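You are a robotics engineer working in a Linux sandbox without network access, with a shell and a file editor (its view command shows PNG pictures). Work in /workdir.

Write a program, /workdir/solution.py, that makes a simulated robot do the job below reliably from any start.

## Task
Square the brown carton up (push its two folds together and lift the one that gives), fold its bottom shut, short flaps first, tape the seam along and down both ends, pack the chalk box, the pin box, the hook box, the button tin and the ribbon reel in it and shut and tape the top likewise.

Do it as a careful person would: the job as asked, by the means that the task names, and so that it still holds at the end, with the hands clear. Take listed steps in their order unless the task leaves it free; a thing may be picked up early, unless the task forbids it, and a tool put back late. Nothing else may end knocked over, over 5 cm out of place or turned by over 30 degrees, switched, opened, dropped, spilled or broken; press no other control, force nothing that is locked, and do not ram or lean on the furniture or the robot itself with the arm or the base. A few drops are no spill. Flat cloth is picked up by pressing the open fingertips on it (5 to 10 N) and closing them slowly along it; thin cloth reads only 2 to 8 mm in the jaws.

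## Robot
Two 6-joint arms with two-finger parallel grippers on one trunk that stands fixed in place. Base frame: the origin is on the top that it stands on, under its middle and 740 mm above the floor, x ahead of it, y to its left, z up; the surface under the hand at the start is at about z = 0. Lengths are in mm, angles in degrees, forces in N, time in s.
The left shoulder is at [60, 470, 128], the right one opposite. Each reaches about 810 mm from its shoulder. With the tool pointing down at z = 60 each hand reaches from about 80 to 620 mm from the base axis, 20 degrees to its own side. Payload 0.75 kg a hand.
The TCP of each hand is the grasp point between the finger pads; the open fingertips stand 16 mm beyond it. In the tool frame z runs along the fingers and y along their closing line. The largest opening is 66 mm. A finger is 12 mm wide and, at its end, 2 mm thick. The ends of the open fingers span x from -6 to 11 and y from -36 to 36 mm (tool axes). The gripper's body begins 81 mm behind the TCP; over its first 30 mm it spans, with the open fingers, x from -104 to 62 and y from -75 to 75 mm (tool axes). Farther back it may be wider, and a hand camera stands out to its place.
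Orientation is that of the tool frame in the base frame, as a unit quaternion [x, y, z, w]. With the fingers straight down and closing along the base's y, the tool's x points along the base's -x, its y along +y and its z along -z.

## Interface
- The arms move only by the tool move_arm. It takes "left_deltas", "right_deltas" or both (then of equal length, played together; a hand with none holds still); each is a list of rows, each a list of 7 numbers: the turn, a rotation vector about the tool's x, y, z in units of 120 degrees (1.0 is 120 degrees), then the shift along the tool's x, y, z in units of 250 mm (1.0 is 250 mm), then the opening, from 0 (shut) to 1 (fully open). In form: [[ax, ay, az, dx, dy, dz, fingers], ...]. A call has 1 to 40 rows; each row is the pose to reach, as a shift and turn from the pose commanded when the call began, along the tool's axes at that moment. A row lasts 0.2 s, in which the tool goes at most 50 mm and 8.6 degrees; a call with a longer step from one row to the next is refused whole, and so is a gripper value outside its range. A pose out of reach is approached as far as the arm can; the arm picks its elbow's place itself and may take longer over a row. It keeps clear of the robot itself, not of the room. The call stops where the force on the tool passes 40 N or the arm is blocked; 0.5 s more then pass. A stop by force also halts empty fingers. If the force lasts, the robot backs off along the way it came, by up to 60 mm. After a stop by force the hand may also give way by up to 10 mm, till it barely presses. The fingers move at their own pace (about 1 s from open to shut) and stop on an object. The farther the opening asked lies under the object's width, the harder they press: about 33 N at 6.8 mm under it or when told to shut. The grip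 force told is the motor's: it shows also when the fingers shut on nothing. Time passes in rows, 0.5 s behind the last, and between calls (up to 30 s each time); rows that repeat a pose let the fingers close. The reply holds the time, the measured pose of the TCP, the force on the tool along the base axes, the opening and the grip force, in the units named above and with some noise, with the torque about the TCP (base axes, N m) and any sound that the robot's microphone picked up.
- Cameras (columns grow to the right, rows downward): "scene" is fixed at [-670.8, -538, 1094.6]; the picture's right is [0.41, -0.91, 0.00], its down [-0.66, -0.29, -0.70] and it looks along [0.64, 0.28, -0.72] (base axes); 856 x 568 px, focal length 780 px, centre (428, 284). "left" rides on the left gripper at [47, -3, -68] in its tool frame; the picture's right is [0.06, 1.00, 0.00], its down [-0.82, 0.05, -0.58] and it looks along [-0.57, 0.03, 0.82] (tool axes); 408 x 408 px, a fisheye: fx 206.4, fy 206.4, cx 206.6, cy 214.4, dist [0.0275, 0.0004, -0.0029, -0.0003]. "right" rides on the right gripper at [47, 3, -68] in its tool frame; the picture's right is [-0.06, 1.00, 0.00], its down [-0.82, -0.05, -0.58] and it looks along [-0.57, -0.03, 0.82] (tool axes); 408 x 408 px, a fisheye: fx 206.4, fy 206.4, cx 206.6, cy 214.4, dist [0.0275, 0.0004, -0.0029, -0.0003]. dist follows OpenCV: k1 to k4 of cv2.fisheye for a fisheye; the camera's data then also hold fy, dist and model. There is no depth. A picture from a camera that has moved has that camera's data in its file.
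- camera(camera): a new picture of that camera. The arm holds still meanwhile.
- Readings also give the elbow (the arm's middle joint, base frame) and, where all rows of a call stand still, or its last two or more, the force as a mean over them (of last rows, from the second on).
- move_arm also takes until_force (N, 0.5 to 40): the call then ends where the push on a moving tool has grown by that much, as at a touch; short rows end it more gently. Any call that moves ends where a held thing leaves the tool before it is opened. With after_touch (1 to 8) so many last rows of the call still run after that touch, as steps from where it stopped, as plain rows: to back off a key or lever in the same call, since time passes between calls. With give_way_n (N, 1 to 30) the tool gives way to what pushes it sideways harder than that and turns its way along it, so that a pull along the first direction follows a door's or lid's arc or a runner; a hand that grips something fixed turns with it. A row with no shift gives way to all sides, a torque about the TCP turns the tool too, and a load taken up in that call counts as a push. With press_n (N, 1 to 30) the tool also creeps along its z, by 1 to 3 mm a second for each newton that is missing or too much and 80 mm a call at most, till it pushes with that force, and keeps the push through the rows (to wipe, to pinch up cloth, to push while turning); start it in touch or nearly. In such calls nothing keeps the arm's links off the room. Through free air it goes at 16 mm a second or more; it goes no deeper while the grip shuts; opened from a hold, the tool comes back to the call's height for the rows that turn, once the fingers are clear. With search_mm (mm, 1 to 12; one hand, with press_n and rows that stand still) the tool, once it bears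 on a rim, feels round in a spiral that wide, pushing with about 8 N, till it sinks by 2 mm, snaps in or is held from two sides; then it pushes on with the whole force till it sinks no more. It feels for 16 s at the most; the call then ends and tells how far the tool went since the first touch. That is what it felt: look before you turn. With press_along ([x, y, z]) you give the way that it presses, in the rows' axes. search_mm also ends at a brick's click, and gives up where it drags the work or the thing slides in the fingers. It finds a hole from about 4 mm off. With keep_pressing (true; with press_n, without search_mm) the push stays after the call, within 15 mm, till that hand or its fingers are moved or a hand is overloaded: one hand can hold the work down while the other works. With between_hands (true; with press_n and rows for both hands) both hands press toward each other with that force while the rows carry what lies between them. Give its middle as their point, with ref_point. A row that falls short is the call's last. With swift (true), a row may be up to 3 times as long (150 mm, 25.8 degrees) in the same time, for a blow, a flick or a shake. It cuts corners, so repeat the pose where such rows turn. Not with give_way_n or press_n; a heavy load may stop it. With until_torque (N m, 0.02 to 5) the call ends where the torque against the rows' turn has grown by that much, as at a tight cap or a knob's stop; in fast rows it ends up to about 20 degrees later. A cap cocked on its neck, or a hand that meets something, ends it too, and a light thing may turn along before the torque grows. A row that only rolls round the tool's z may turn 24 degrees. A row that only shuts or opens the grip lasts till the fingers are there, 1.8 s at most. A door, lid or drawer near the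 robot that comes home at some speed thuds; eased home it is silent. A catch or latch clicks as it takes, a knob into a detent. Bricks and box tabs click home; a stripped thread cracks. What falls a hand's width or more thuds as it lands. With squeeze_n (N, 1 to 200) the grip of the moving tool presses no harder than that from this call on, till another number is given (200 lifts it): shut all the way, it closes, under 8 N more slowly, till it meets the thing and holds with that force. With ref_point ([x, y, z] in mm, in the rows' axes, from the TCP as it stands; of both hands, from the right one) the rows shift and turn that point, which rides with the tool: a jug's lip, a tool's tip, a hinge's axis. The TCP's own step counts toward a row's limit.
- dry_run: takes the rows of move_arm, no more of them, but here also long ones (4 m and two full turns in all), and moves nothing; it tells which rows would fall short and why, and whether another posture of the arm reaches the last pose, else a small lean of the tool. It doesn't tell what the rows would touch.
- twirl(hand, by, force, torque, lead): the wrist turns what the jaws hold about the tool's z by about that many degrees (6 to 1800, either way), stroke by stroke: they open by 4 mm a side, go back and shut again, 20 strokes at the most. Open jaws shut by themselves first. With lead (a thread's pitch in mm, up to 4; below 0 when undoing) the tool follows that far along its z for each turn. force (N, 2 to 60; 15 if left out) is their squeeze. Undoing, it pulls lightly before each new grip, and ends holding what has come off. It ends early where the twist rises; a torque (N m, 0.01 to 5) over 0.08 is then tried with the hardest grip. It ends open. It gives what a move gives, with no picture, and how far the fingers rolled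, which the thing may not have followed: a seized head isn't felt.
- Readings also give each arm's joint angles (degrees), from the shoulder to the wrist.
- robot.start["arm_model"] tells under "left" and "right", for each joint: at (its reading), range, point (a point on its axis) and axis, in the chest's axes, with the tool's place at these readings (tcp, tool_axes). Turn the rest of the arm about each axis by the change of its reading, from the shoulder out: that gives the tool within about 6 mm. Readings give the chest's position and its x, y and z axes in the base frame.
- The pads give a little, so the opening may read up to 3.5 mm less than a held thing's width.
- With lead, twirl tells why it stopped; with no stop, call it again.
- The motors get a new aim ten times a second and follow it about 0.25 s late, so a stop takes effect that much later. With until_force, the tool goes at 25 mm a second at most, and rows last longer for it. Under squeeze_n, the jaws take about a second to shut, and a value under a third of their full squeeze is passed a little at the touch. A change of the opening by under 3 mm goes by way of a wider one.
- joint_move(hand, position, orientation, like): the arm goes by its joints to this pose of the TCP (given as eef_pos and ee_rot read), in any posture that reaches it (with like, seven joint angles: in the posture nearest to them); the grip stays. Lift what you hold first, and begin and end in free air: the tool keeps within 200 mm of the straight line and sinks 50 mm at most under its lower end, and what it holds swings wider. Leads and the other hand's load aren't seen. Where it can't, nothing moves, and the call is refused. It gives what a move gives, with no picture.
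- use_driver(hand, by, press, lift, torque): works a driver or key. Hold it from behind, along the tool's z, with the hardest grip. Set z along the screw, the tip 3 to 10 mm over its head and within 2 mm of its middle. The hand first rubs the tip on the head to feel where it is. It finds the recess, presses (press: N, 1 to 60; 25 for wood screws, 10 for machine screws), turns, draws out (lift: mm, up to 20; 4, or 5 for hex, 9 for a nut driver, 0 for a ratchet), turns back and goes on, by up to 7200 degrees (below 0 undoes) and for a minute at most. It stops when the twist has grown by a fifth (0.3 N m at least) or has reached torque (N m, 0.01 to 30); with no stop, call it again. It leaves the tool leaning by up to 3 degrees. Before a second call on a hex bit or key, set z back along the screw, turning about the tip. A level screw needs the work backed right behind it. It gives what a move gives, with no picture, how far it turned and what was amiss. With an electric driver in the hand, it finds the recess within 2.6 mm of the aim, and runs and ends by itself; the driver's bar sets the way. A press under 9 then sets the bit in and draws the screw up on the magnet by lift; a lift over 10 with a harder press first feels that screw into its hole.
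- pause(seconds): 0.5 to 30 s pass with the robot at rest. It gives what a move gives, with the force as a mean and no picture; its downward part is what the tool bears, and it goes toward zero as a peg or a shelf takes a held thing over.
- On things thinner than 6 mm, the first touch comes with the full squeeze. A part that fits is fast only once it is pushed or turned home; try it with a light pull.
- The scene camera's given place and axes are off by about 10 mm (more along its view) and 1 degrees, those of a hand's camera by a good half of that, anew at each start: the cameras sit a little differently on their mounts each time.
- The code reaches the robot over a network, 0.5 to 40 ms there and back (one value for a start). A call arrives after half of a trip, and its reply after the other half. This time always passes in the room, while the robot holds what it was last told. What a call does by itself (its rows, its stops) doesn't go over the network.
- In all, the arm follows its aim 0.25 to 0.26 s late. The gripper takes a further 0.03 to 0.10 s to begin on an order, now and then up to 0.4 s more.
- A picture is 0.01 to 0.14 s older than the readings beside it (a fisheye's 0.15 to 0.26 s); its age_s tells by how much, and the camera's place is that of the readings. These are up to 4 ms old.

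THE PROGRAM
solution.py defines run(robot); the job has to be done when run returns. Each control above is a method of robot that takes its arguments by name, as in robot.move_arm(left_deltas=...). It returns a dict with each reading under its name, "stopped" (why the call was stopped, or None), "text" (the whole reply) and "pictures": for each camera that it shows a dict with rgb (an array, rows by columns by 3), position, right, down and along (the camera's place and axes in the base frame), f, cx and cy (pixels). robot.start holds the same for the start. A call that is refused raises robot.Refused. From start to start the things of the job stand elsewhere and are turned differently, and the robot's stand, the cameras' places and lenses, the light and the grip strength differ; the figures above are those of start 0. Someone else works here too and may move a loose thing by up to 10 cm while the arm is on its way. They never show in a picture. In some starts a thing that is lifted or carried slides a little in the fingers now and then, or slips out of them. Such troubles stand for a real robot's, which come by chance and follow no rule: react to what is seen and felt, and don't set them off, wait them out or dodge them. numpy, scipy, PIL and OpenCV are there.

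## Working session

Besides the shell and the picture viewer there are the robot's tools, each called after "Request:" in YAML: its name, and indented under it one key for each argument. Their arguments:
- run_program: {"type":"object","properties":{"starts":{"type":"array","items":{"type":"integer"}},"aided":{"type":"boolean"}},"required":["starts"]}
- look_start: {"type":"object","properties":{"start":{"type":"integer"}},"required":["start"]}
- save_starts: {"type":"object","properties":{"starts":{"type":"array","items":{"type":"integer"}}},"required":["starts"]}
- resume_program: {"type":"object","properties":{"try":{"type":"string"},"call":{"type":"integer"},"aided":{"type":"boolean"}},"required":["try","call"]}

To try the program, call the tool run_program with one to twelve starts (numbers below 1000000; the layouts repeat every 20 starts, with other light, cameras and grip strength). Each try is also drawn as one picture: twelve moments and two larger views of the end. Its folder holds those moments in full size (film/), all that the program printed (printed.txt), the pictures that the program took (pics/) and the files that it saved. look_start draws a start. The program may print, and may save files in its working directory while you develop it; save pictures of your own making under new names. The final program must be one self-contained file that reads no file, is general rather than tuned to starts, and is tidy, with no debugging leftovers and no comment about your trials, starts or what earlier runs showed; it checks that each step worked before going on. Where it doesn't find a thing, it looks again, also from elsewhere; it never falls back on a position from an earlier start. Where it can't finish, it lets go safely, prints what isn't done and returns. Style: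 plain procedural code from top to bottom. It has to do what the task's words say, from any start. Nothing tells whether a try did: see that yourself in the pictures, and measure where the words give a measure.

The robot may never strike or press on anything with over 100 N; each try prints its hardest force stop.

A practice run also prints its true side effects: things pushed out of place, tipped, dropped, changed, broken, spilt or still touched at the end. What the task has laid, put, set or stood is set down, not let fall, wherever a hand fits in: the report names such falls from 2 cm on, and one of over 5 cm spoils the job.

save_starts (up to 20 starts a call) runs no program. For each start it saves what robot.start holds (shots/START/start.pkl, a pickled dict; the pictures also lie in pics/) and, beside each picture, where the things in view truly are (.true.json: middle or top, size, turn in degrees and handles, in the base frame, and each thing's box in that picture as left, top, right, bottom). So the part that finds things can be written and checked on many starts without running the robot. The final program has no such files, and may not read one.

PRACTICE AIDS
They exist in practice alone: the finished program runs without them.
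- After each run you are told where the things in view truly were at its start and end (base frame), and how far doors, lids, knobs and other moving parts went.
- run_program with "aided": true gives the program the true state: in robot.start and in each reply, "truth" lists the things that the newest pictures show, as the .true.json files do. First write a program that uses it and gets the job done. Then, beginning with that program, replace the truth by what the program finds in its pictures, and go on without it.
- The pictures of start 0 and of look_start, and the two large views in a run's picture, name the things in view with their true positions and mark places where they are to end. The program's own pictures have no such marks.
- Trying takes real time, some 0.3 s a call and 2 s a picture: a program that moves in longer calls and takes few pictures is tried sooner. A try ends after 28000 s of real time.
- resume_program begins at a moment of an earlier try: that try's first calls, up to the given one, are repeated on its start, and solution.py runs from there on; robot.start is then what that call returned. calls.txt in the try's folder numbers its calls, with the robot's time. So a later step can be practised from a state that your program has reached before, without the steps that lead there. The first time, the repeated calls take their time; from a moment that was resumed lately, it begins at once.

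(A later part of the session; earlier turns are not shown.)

View /workdir/dev/m0.png

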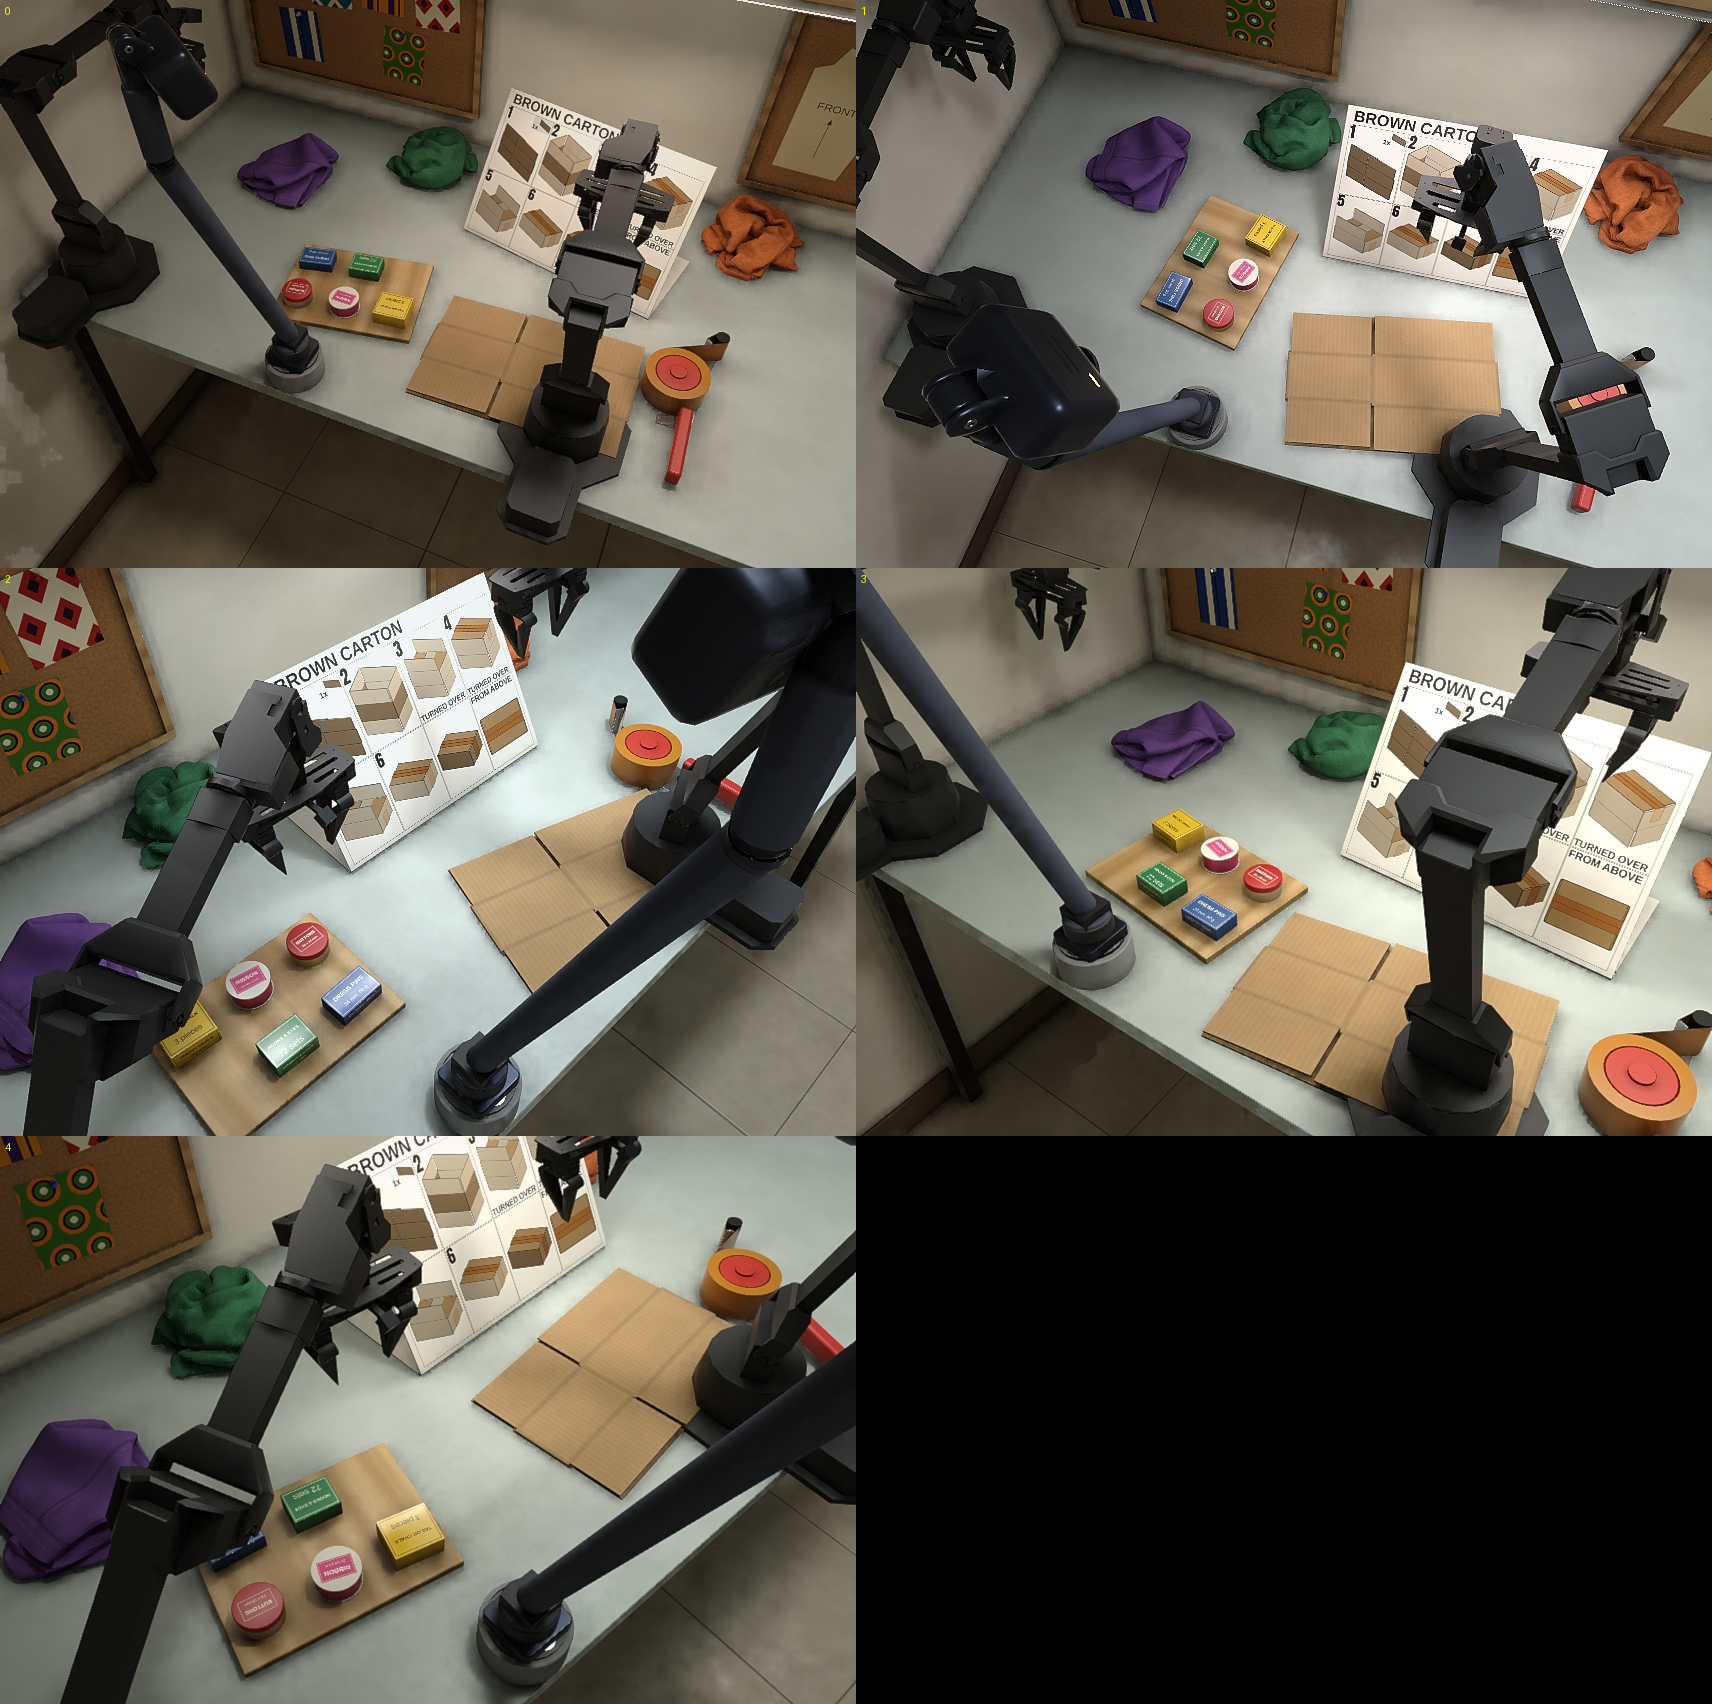

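View /workdir/dev/m1.png

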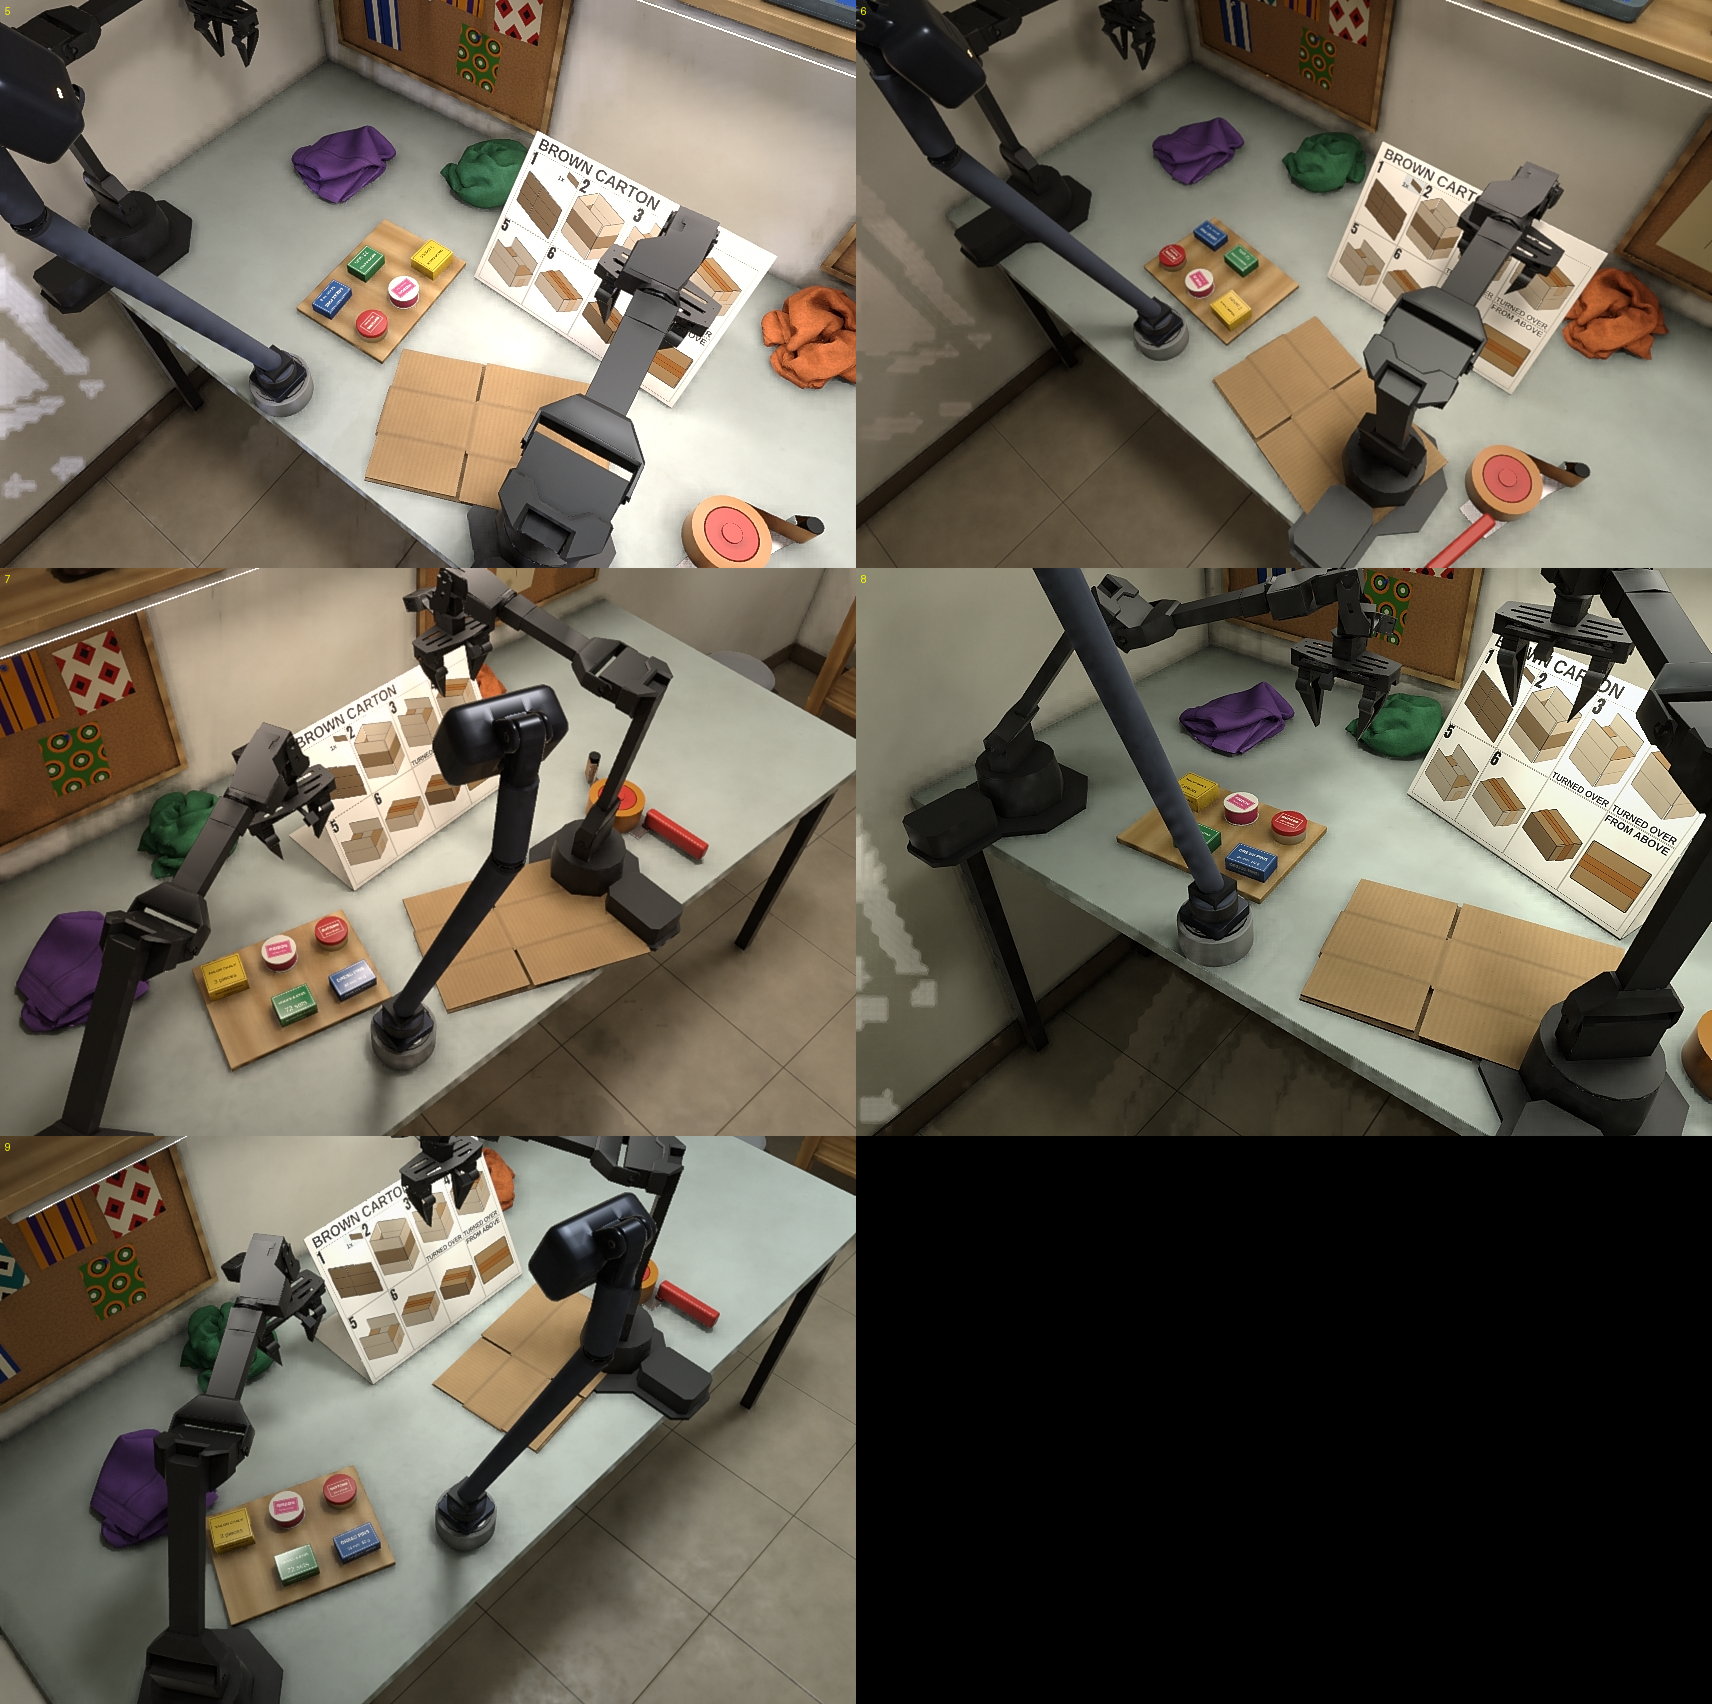

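View /workdir/dev/m3.png

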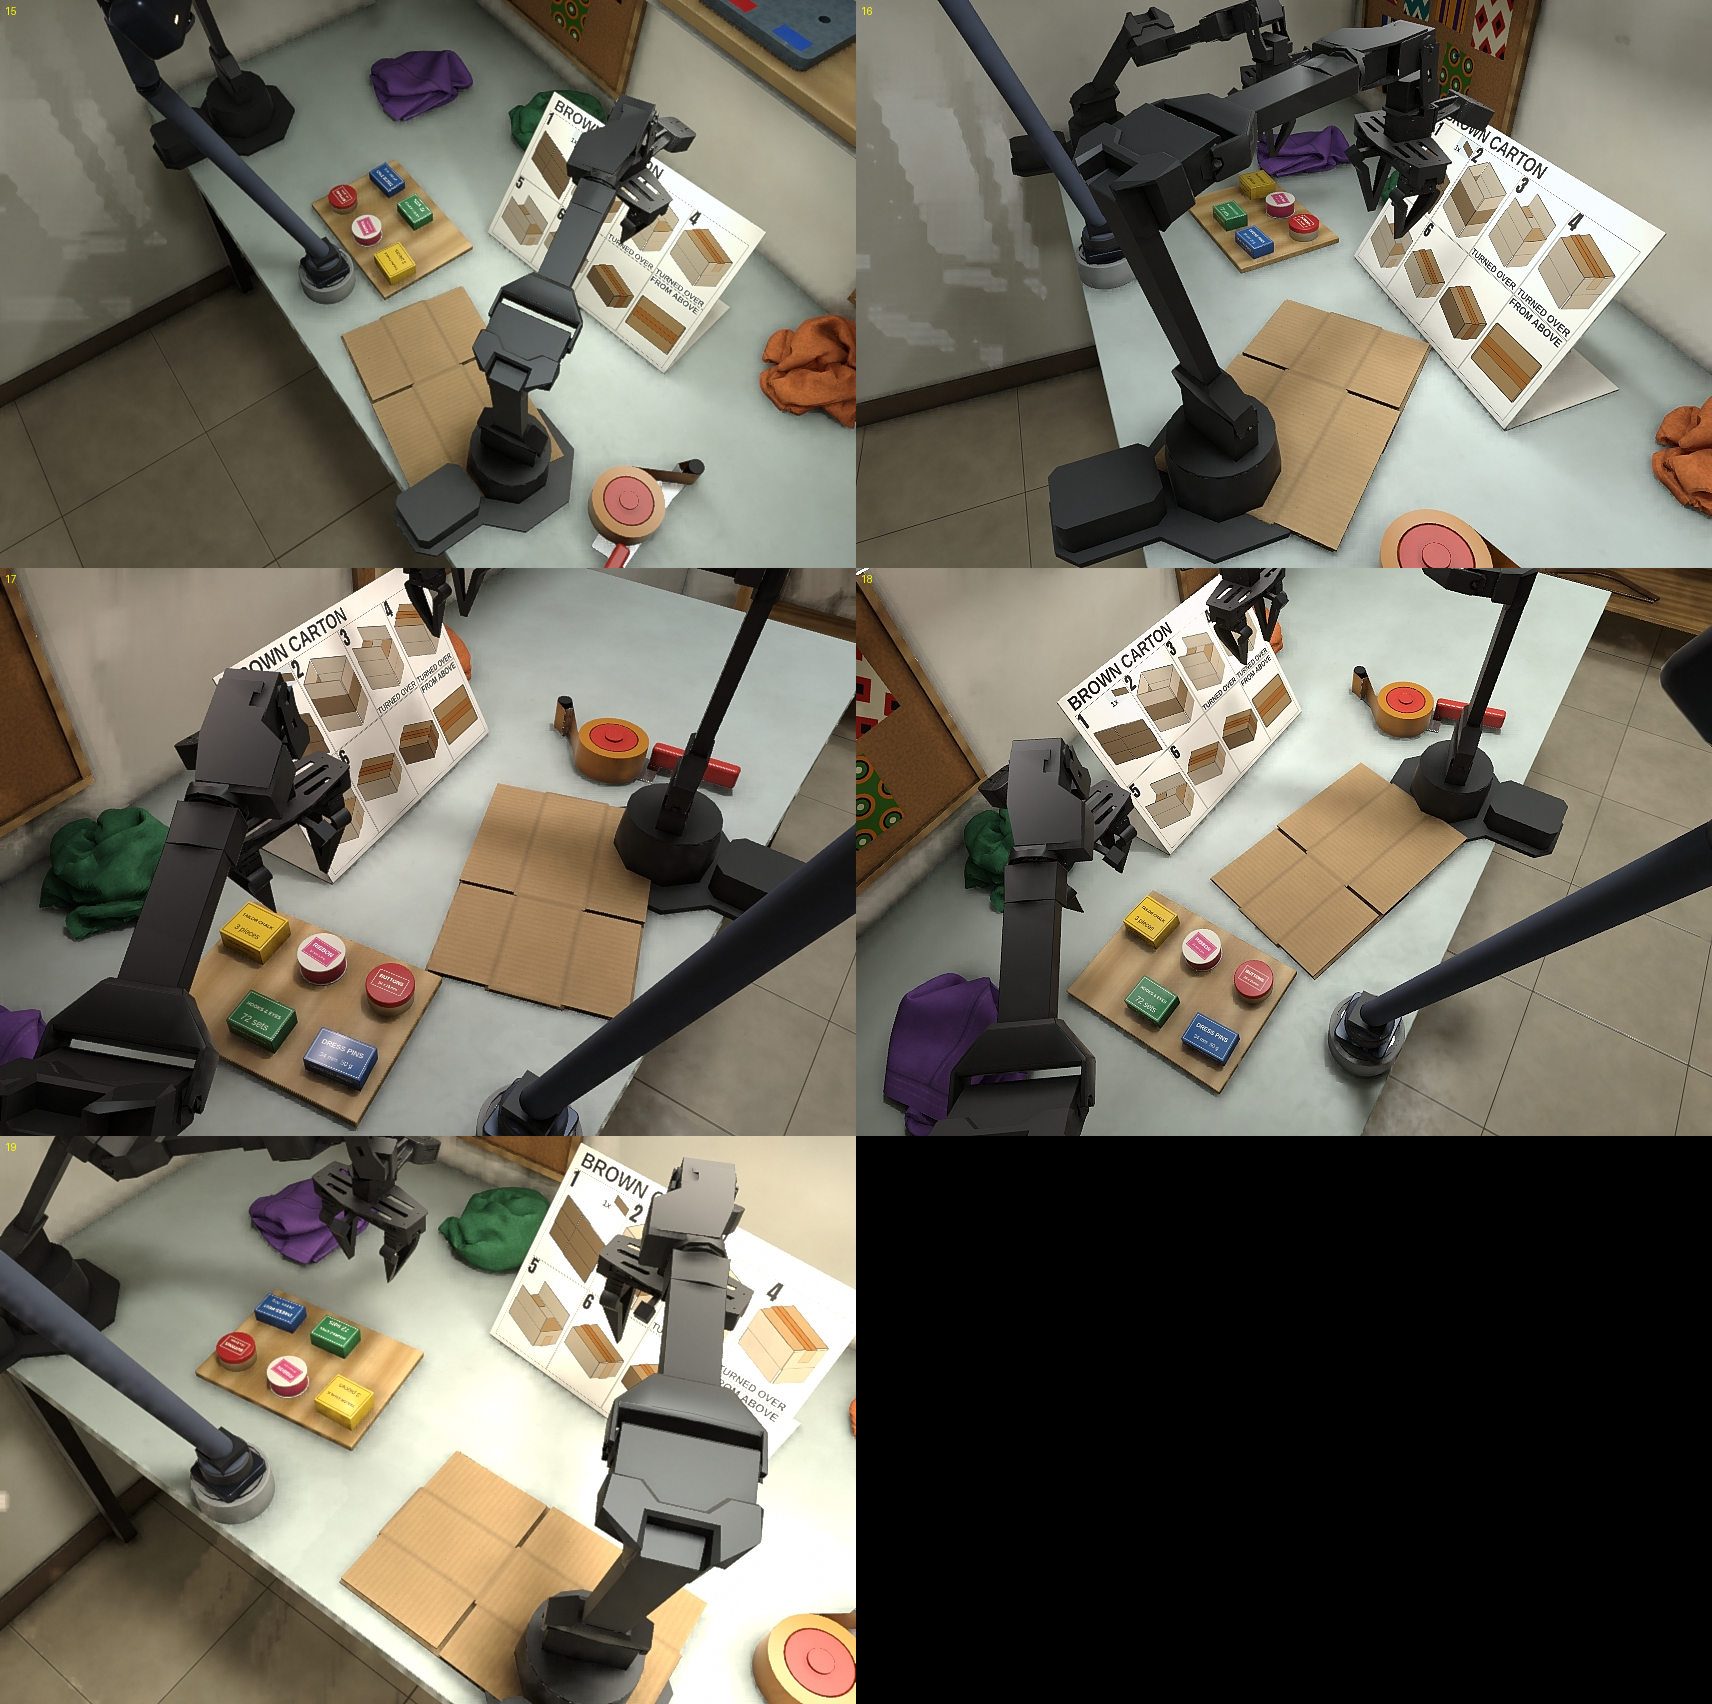

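```bash
cd /workdir; cat > dev/lib0.py <<'E'
import numpy as np, cv2, pickle, time
from scipy.spatial.transform import Rotation as Rot
np.set_printoptions(precision=1, suppress=True, linewidth=200)
def unit(v):
    v=np.asarray(v,float); return v/np.linalg.norm(v)
def frame(z,x):
    z=unit(z); x=np.asarray(x,float); x=unit(x-z*(x@z)); return np.column_stack([x,np.cross(z,x),z])
def rot(axis,deg): return Rot.from_rotvec(unit(axis)*np.radians(deg)).as_matrix()
DOWN=frame([0,0,-1],[-1,0,0])
class S: pass
def init(robot):
    S.robot=robot; S.last=robot.start; S.cmd={}; S.grip={}
    for h in ('left','right'):
        S.cmd[h]=meas(h); S.grip[h]=min(1,S.last[h+'_width']/66)
def meas(h):
    return np.array(S.last[h+'_eef_pos'],float), Rot.from_quat(S.last[h+'_ee_rot']).as_matrix()
def interp(a,b,n):
    rv=Rot.from_matrix(a[1].T@b[1]).as_rotvec()
    return [(a[0]+(b[0]-a[0])*k/n, a[1]@Rot.from_rotvec(rv*k/n).as_matrix()) for k in range(1,n+1)]
def steps(a,b,mm=30,deg=7):
    return max(1,int(np.ceil(max(np.linalg.norm(b[0]-a[0])/mm, np.degrees(Rot.from_matrix(a[1].T@b[1]).magnitude())/deg))))
def play(paths,**kw):
    n=max(len(p) for p in paths.values())
    paths={h:p+[p[-1]]*(n-len(p)) for h,p in paths.items()}
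    for i in range(0,n,40):
        args={}
        for h,p in paths.items():
            p0,R0=S.cmd[h]; rows=[]
            for q in p[i:i+40]:
                g=q[2] if len(q)>2 else S.grip[h]
                rows.append([float(v) for v in list(np.degrees(Rot.from_matrix(R0.T@q[1]).as_rotvec())/120)+list(R0.T@(q[0]-p0)/250)+[g]])
            args[h+'_deltas']=rows
        S.last=S.robot.move_arm(**args,**kw)
        for h,p in paths.items():
            q=p[i:i+40][-1]; S.cmd[h]=(q[0],q[1]); S.grip[h]=args[h+'_deltas'][-1][6]
        if S.last['stopped']:
            print('STOPPED',S.last['stopped'])
            for h in paths: S.cmd[h]=meas(h)
            return False
    return True
def go(h,p,R=None,g=None,mm=30,deg=7,hold=0,**kw):
    b=(np.array(p,float),S.cmd[h][1] if R is None else R)
    if g is not None: S.grip[h]=g
    path=interp(S.cmd[h],b,steps(S.cmd[h],b,mm,deg))+[b]*hold
    return play({h:path},**kw)
def rep(h,tag=''):
    p,R=meas(h); c=S.cmd[h]
    print(tag,h,'t',S.last['time_s'],'cmd',c[0],'err',p-c[0],'rot',np.degrees(Rot.from_matrix(R@c[1].T).as_rotvec()),'F',S.last[h+'_contact_force'],'w',S.last[h+'_width'],'q',S.last[h+'_joint angles'])
E
cat > dev/e1.py <<'E'
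def run(robot):
    init(robot)
    t=time.time()
    go('right',[250,-600,260]); print(S.last['text']); print([k for k in S.last], list(S.last['pictures'])); rep('right')
    r=robot.camera(camera='right'); print(r['text']); print([k for k in r]); print(r.get('truth'))
    go('right',[260,-640,150]); rep('right'); robot.camera(camera='right')
    go('right',[330,-640,110]); rep('right'); robot.camera(camera='right')
    go('right',[280,-660,100],rot([0,1,0],35)@DOWN); rep('right'); robot.camera(camera='right')
    go('right',[200,-660,120],rot([0,1,0],35)@DOWN); rep('right'); robot.camera(camera='right')
    go('right',[300,-400,200],rot([0,1,0],-20)@DOWN); rep('right'); robot.camera(camera='right')
    go('right',[400,-380,200],rot([0,1,0],-20)@DOWN); rep('right'); robot.camera(camera='right')
    go('right',[300,-650,300],rot([0,0,1],-45)@DOWN); rep('right'); robot.camera(camera='scene')
    print(time.time()-t)
E
cat dev/lib0.py dev/e1.py > solution.py
```

```text
(no output)
```

Request:
run_program:
  starts: [0]
  aided: true

```text
start 0: the program ran to its end; ended at 14 s after 16 calls; force stops 0; side effects: none; picture: runs/003_start0/film.png
truly, at the start (base frame, mm): chalk box middle [176.0, -107.0, 26.0], turned 96.0 degrees; brown carton inside top [117.0, -301.0, 79.0], turned -89.0 degrees; pin box middle [241.0, 87.0, 23.0], turned 104.0 degrees; hook box middle [258.0, -11.0, 25.0], turned 100.0 degrees; button tin middle [143.0, 76.0, 26.0], turned 100.0 degrees; ribbon reel middle [157.0, -15.0, 26.0], turned 90.0 degrees; brown carton back top flap middle [244.0, -448.0, 11.0], turned to 0.0 degrees (shut 90.0, open 0.0); brown carton back wall middle [160.0, -450.0, 11.0], turned to 178.0 degrees (shut 90.0, open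 0.0); carton leaflet middle [502.0, -362.0, 133.0], turned -103.0 degrees; purple shorts middle [465.0, 284.0, 22.0]; brown carton front top flap middle [240.0, -298.0, 2.0], turned to 0.0 degrees (shut 90.0, open 0.0); red tape gun middle [179.0, -627.0, 29.0], turned 2.0 degrees; brown carton left top flap middle [236.0, -263.0, 8.0], turned to 0.0 degrees (shut 90.0, open 0.0); brown carton back bottom flap middle [76.0, -452.0, 11.0], turned to 0.0 degrees (shut 90.0, open 0.0); brown carton left wall middle [156.0, -265.0, 8.0], turned to 2.0 degrees (shut 90.0, open 0.0); brown carton front bottom flap middle [73.0, -302.0, 2.0], turned to 0.0 degrees (shut 90.0, open 0.0)
truly, at the end (base frame, mm): chalk box middle [176.0, -107.0, 26.0], turned 96.0 degrees; brown carton inside top [117.0, -301.0, 79.0], turned -89.0 degrees; pin box middle [241.0, 87.0, 23.0], turned 104.0 degrees; hook box middle [258.0, -11.0, 25.0], turned 100.0 degrees; button tin middle [143.0, 76.0, 26.0], turned 100.0 degrees; ribbon reel middle [157.0, -15.0, 26.0], turned 90.0 degrees; purple shorts middle [465.0, 284.0, 22.0]; red tape gun middle [179.0, -627.0, 29.0], turned 2.0 degrees; brown carton back top flap middle [244.0, -448.0, 11.0], turned to 0.0 degrees (shut 90.0, open 0.0); brown carton back wall middle [160.0, -450.0, 11.0], turned to 178.0 degrees (shut 90.0, open 0.0); carton leaflet middle [502.0, -362.0, 133.0], turned -103.0 degrees; brown carton back bottom flap middle [76.0, -452.0, 11.0], turned to 0.0 degrees (shut 90.0, open 0.0); orange t-shirt middle [643.0, -694.0, 29.0]
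truly, parts that move: brown carton back top flap turns from 90 (shut) to 0 (open) degrees: 0 at the start, 0 to 0 on the way, 0 at the end; brown carton back wall turns from 90 (shut) to 0 (open) degrees: 178 at the start, 178 to 178 on the way, 178 at the end; brown carton front top flap turns from 90 (shut) to 0 (open) degrees: 0 at the start, 0 to 0 on the way, 0 at the end; brown carton left top flap turns from 90 (shut) to 0 (open) degrees: 0 at the start, 0 to 0 on the way, 0 at the end; brown carton back bottom flap turns from 90 (shut) to 0 (open) degrees: 0 at the start, 0 to 0 on the way, 0 at the end; brown carton left wall turns from 90 (shut) to 0 (open) degrees: 2 at the start, 2 to 2 on the way, 2 at the end; brown carton front bottom flap turns from 90 (shut) to 0 (open) degrees: 0 at the start, 0 to 0 on the way, 0 at the end; brown carton right wall turns from 90 (shut) to 0 (open) degrees: 2 at the start, 2 to 2 on the way, 2 at the end
90.0, 0.0]}, {'name': 'brown carton back wall', 'centre': [160.0, -450.0, 11.0], 'moves': 'turns', 'axis': [-1.0, -0.02, 0.0], 'pivot': [162.0, -560.0, 9.0], 'now': 178.0, 'shut_open': [90.0, 0.0]}, {'name': 'brown carton back bottom flap', 'centre': [76.0, -452.0, 11.0], 'handles': [[47.0, -488.0, 11.0]], 'moves': 'turns', 'axis': [0.02, -1.0, 0.0], 'pivot': [114.0, -451.0, 11.0], 'now': 0.0, 'shut_open': [90.0, 0.0]}, {'name': 'carton leaflet', 'centre': [502.0, -362.0, 133.0], 'size': [420.0, 193.0, 265.0], 'yaw': -103.0, 'tilt': 0, 'foot_top_z': [0.0, 265.0]}, {'name': 'brown carton front top flap', 'centre': [240.0, -298.0, 2.0], 'handles': [[270.0, -298.0, 2.0]], 'moves': 'turns', 'axis': [0.02, -1.0, 0.0], 'pivot': [202.0, -299.0, 2.0], 'now': 0.0, 'shut_open': [90.0, 0.0]}, {'name': 'brown carton left top flap',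 'centre': [236.0, -263.0, 8.0], 'handles': [[265.0, -263.0, 8.0]], 'moves': 'turns', 'axis': [-0.02, 1.0, -0.03], 'pivot': [197.0, -264.0, 8.0], 'now': 0.0, 'shut_open': [90.0, 0.0]}, {'name': 'brown carton left wall', 'centre': [156.0, -265.0, 8.0], 'moves': 'turns', 'axis': [-1.0, -0.02, 0.0], 'pivot': [157.0, -340.0, 9.0], 'now': 2.0, 'shut_open': [90.0, 0.0]}, {'name': 'brown carton front bottom flap', 'centre': [73.0, -302.0, 2.0], 'handles': [[42.0, -267.0, 2.0]], 'moves': 'turns', 'axis': [-0.02, 1.0, 0.0], 'pivot': [111.0, -301.0, 2.0], 'now': 0.0, 'shut_open': [90.0, 0.0]}]
 right t 3.1 cmd [ 260. -640.  150.] err [0.7 1.5 1.9] rot [ 0.1 -0.5  0. ] F [0.1, 0.3, 1.8] w 66.1 q [-39.9, -16.1, 0.0, 121.8, -0.2, 74.5, -39.9]
 right t 4.3 cmd [ 330. -640.  110.] err [-3.4  3.9 -0.7] rot [ 0.6  0.3 -0. ] F [-2.1, 1.3, 0.0] w 66.1 q [-31.8, -3.0, 0.0, 116.9, -0.2, 67.2, -31.8]
 right t 5.8 cmd [ 280. -660.  100.] err [ 0.   2.6 -0.7] rot [ 0.8 -0.3  0.1] F [-2.2, 1.8, -0.1] w 66.1 q [-29.6, 12.2, 0.0, 106.8, -15.8, 92.3, -26.2]
 right t 6.9 cmd [ 200. -660.  120.] err [ 3.2 -0.8 -1.7] rot [ 0.8  0.  -0. ] F [3.1, -1.6, 0.8] w 66.1 q [-36.8, 0.1, 0.0, 119.0, -19.5, 90.5, -32.1]
 right t 9.5 cmd [ 300. -400.  200.] err [ 0.2 -1.1 -2.8] rot [0.1 0.5 0.1] F [1.4, 1.2, 1.0] w 66.1 q [21.4, -32.7, 0.0, 127.8, -7.4, 66.9, 23.1]
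 right t 10.8 cmd [ 400. -380.  200.] err [-2.3 -1.4 -2.6] rot [-0.   0.5  0.2] F [-2.5, -0.3, -0.2] w 66.1 q [18.2, -13.2, 0.0, 112.4, -6.8, 62.5, 20.1]
 right t 13.5 cmd [ 300. -650.  300.] err [ 0.1  1.8 -2.4] rot [ 0.6 -0.1  0.1] F [-2.5, 0.9, -2.0] w 66.1 q [-37.0, -10.0, 0.0, 87.7, 0.5, 102.5, 8.0]
24.59230875968933
```

```bash
cd /workdir; ls -R runs/003_start0 | head -60; cut -c1-400 runs/003_start0/printed.txt | head -50; cut -c1-200 runs/003_start0/calls.txt; cat > dev/sheet.py <<'E'
import sys,glob
from PIL import Image, ImageDraw
# usage: sheet.py out cols scale files...
out,cols,sc=sys.argv[1],int(sys.argv[2]),float(sys.argv[3]); fs=sys.argv[4:]
ims=[Image.open(f).convert('RGB') for f in fs]
ims=[i.resize((int(i.width*sc),int(i.height*sc)),Image.LANCZOS) for i in ims]
w=max(i.width for i in ims);h=max(i.height for i in ims)
W=Image.new('RGB',(w*cols,h*((len(ims)+cols-1)//cols)))
for k,(i,f) in enumerate(zip(ims,fs)):
    ImageDraw.Draw(i).text((3,3),f.split('/')[-1],fill=(255,255,0)); W.paste(i,((k%cols)*w,(k//cols)*h))
W.save(out)
E
python3 dev/sheet.py dev/a.png 3 1.4 $(ls runs/003_start0/pics/*right.png | tail -7 | sed 5d)
```

```text
runs/003_start0:
calls.txt
film
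film.png
pics
printed.txt
solution.py

runs/003_start0/film:
00_0s.png
01_0s.png
02_6s.png
03_6s.png
04_6s.png
05_11s.png
06_11s.png
07_14s.png
08_14s.png
09_14s.png
10_14s.png
11_14s.png

runs/003_start0/pics:
000_left.json
000_left.png
000_right.json
000_right.png
000_scene.json
000_scene.png
002_right.json
002_right.png
004_right.json
004_right.png
006_right.json
006_right.png
009_right.json
009_right.png
011_right.json
011_right.png
013_right.json
013_right.png
016_right.json
016_right.png
018_scene.json
018_scene.png
time_s: 1.8
left_eef_pos: [395.3, 470.8, 224.5]
left_ee_rot: [0.0, 1.0, -0.001, -0.008]
left_contact_force: [0.4, 0.4, 0.8]
left_ft_torque: [0.03, 0.08, 0.03]
left_width: 66.3
left_grip_force: 0.0
left_joint angles: [-0.1, -4.0, 0.0, 95.3, 0.1, 89.5, -0.2]
left_elbow: [96.0, 467.0, 429.8]
right_eef_pos: [248.8, -597.8, 257.0]
right_ee_rot: [0.0, 1.0, 0.003, -0.006]
right_contact_force: [-1.6, 0.9, -1.7]
right_ft_torque: [-0.01, -0.06, -0.02]
right_width: 66.1
right_grip_force: 0.1
right_joint angles: [-34.0, -24.1, 0.0, 108.2, -0.2, 96.6, -34.0]
right_elbow: [4.2, -430.3, 423.4]
right joints allow a turn about the tool's z of: [210.0, -140.0]
chest position: [0.0, 0.1, 128.0]
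chest axes: [[1.0, 0.0, 0.0], [0.0, 1.0, 0.0], [0.0, 0.0, 1.0]]
['stopped', 'text', 'time_s', 'left_eef_pos', 'left_ee_rot', 'left_contact_force', 'left_ft_torque', 'left_width', 'left_grip_force', 'left_joint angles', 'left_elbow', 'right_eef_pos', 'right_ee_rot', 'right_contact_force', 'right_ft_torque', 'right_width', 'right_grip_force', 'right_joint angles', 'right_elbow', "right joints allow a turn about the tool's z of", 'chest position', 'chest axes', '
 right t 1.8 cmd [ 250. -600.  260.] err [-1.2  2.2 -3. ] rot [ 0.6 -0.  -0. ] F [-1.6, 0.9, -1.7] w 66.1 q [-34.0, -24.1, 0.0, 108.2, -0.2, 96.6, -34.0]
taken
['stopped', 'text', 'taken', 'truth', 'pictures']
[{'name': 'chalk box', 'centre': [176.0, -107.0, 26.0], 'size': [62.0, 55.0, 28.0], 'yaw': 96.0, 'tilt': 0, 'foot_top_z': [12.0, 40.0]}, {'name': 'brown carton inside', 'top': [117.0, -301.0, 79.0], 'size': [208.0, 138.0], 'yaw': -89.0}, {'name': 'pin box', 'centre': [241.0, 87.0, 23.0], 'size': [66.0, 42.0, 22.0], 'yaw': 104.0, 'tilt': 0, 'foot_top_z': [12.0, 34.0]}, {'name': 'hook box', 'centre'
 right t 3.1 cmd [ 260. -640.  150.] err [0.7 1.5 1.9] rot [ 0.1 -0.5  0. ] F [0.1, 0.3, 1.8] w 66.1 q [-39.9, -16.1, 0.0, 121.8, -0.2, 74.5, -39.9]
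 right t 4.3 cmd [ 330. -640.  110.] err [-3.4  3.9 -0.7] rot [ 0.6  0.3 -0. ] F [-2.1, 1.3, 0.0] w 66.1 q [-31.8, -3.0, 0.0, 116.9, -0.2, 67.2, -31.8]
 right t 5.8 cmd [ 280. -660.  100.] err [ 0.   2.6 -0.7] rot [ 0.8 -0.3  0.1] F [-2.2, 1.8, -0.1] w 66.1 q [-29.6, 12.2, 0.0, 106.8, -15.8, 92.3, -26.2]
 right t 6.9 cmd [ 200. -660.  120.] err [ 3.2 -0.8 -1.7] rot [ 0.8  0.  -0. ] F [3.1, -1.6, 0.8] w 66.1 q [-36.8, 0.1, 0.0, 119.0, -19.5, 90.5, -32.1]
 right t 9.5 cmd [ 300. -400.  200.] err [ 0.2 -1.1 -2.8] rot [0.1 0.5 0.1] F [1.4, 1.2, 1.0] w 66.1 q [21.4, -32.7, 0.0, 127.8, -7.4, 66.9, 23.1]
 right t 10.8 cmd [ 400. -380.  200.] err [-2.3 -1.4 -2.6] rot [-0.   0.5  0.2] F [-2.5, -0.3, -0.2] w 66.1 q [18.2, -13.2, 0.0, 112.4, -6.8, 62.5, 20.1]
 right t 13.5 cmd [ 300. -650.  300.] err [ 0.1  1.8 -2.4] rot [ 0.6 -0.1  0.1] F [-2.5, 0.9, -2.0] w 66.1 q [-37.0, -10.0, 0.0, 87.7, 0.5, 102.5, 8.0]
24.59230875968933
1 1.8 s move_arm
2 1.8 s camera
3 3.1 s move_arm
4 3.1 s camera
5 4.3 s move_arm
6 4.3 s camera
7 5.8 s move_arm
8 5.8 s camera
9 6.9 s move_arm
10 6.9 s camera
11 9.5 s move_arm
12 9.5 s camera
13 10.8 s move_arm
14 10.8 s camera
15 13.5 s move_arm
16 13.5 s camera
```

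View /workdir/dev/a.png

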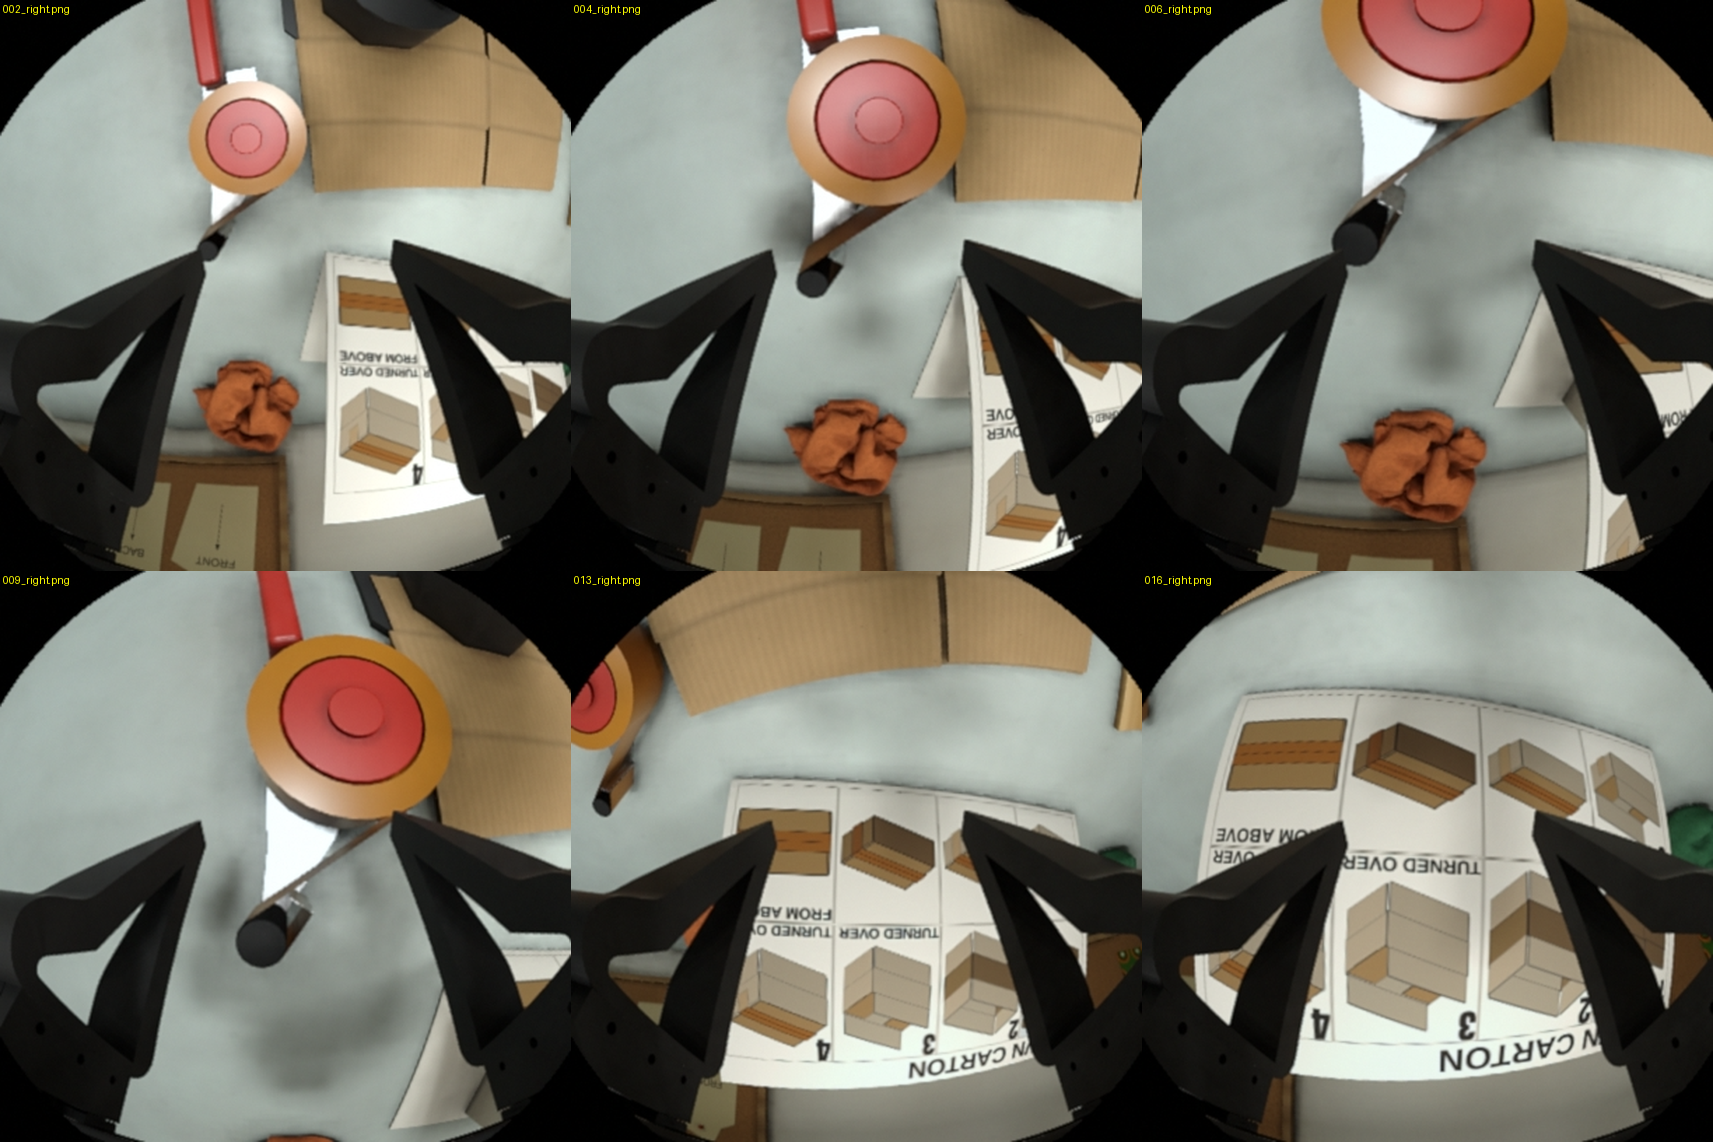

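```bash
cd /workdir; cat > dev/e2.py <<'E'
def look(h,cam_at,target,xhint,name):
    # place the hand camera at cam_at looking at target
    s=1 if h=='left' else -1
    Rc=np.column_stack([[0.06*s,1,0],[-0.82,0.05*s,-0.58],[-0.57,0.03*s,0.82]])
    u,_,vt=np.linalg.svd(Rc); Rc=u@vt
    al=unit(np.array(target,float)-cam_at); dn=np.array(xhint,float); dn=unit(dn-al*(dn@al)); W=np.column_stack([np.cross(dn,al),dn,al])
    R=W@Rc.T; p=np.array(cam_at)-R@np.array([47,-3*s,-68])
    print(name,p,R[:,2])
    go(h,p,R); rep(h); S.robot.camera(camera=h)
def run(robot):
    init(robot)
    go('right',[280,-640,200])
    go('right',[375,-655,80],DOWN); rep('right'); robot.camera(camera='right')
    go('right',[380,-660,60],rot([0,1,0],20)@DOWN); rep('right'); robot.camera(camera='right')
    go('right',[380,-660,120],DOWN)
    go('right',[320,-590,110],rot([0,0,1],90)@DOWN)
    go('right',[310,-580,45],rot([1,0,0],-20)@rot([0,0,1],90)@DOWN); rep('right'); robot.camera(camera='right')
    go('right',[320,-590,130],rot([0,0,1],90)@DOWN)
    go('right',[320,-720,130],rot([0,0,1],0)@DOWN)
    go('right',[320,-720,130],rot([0,0,1],-90)@DOWN)
    go('right',[310,-720,45],rot([1,0,0],20)@rot([0,0,1],-90)@DOWN); rep('right'); robot.camera(camera='right')
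    go('right',[310,-720,130],rot([0,0,1],-90)@DOWN)
    go('right',[300,-650,110],rot([0,0,1],-170)@DOWN); rep('right'); robot.camera(camera='right')
    go('right',[300,-650,90],rot([0,1,0],20)@rot([0,0,1],-170)@DOWN); rep('right'); robot.camera(camera='right')
E
cat dev/lib0.py dev/e2.py > solution.py
```

```text
(no output)
```

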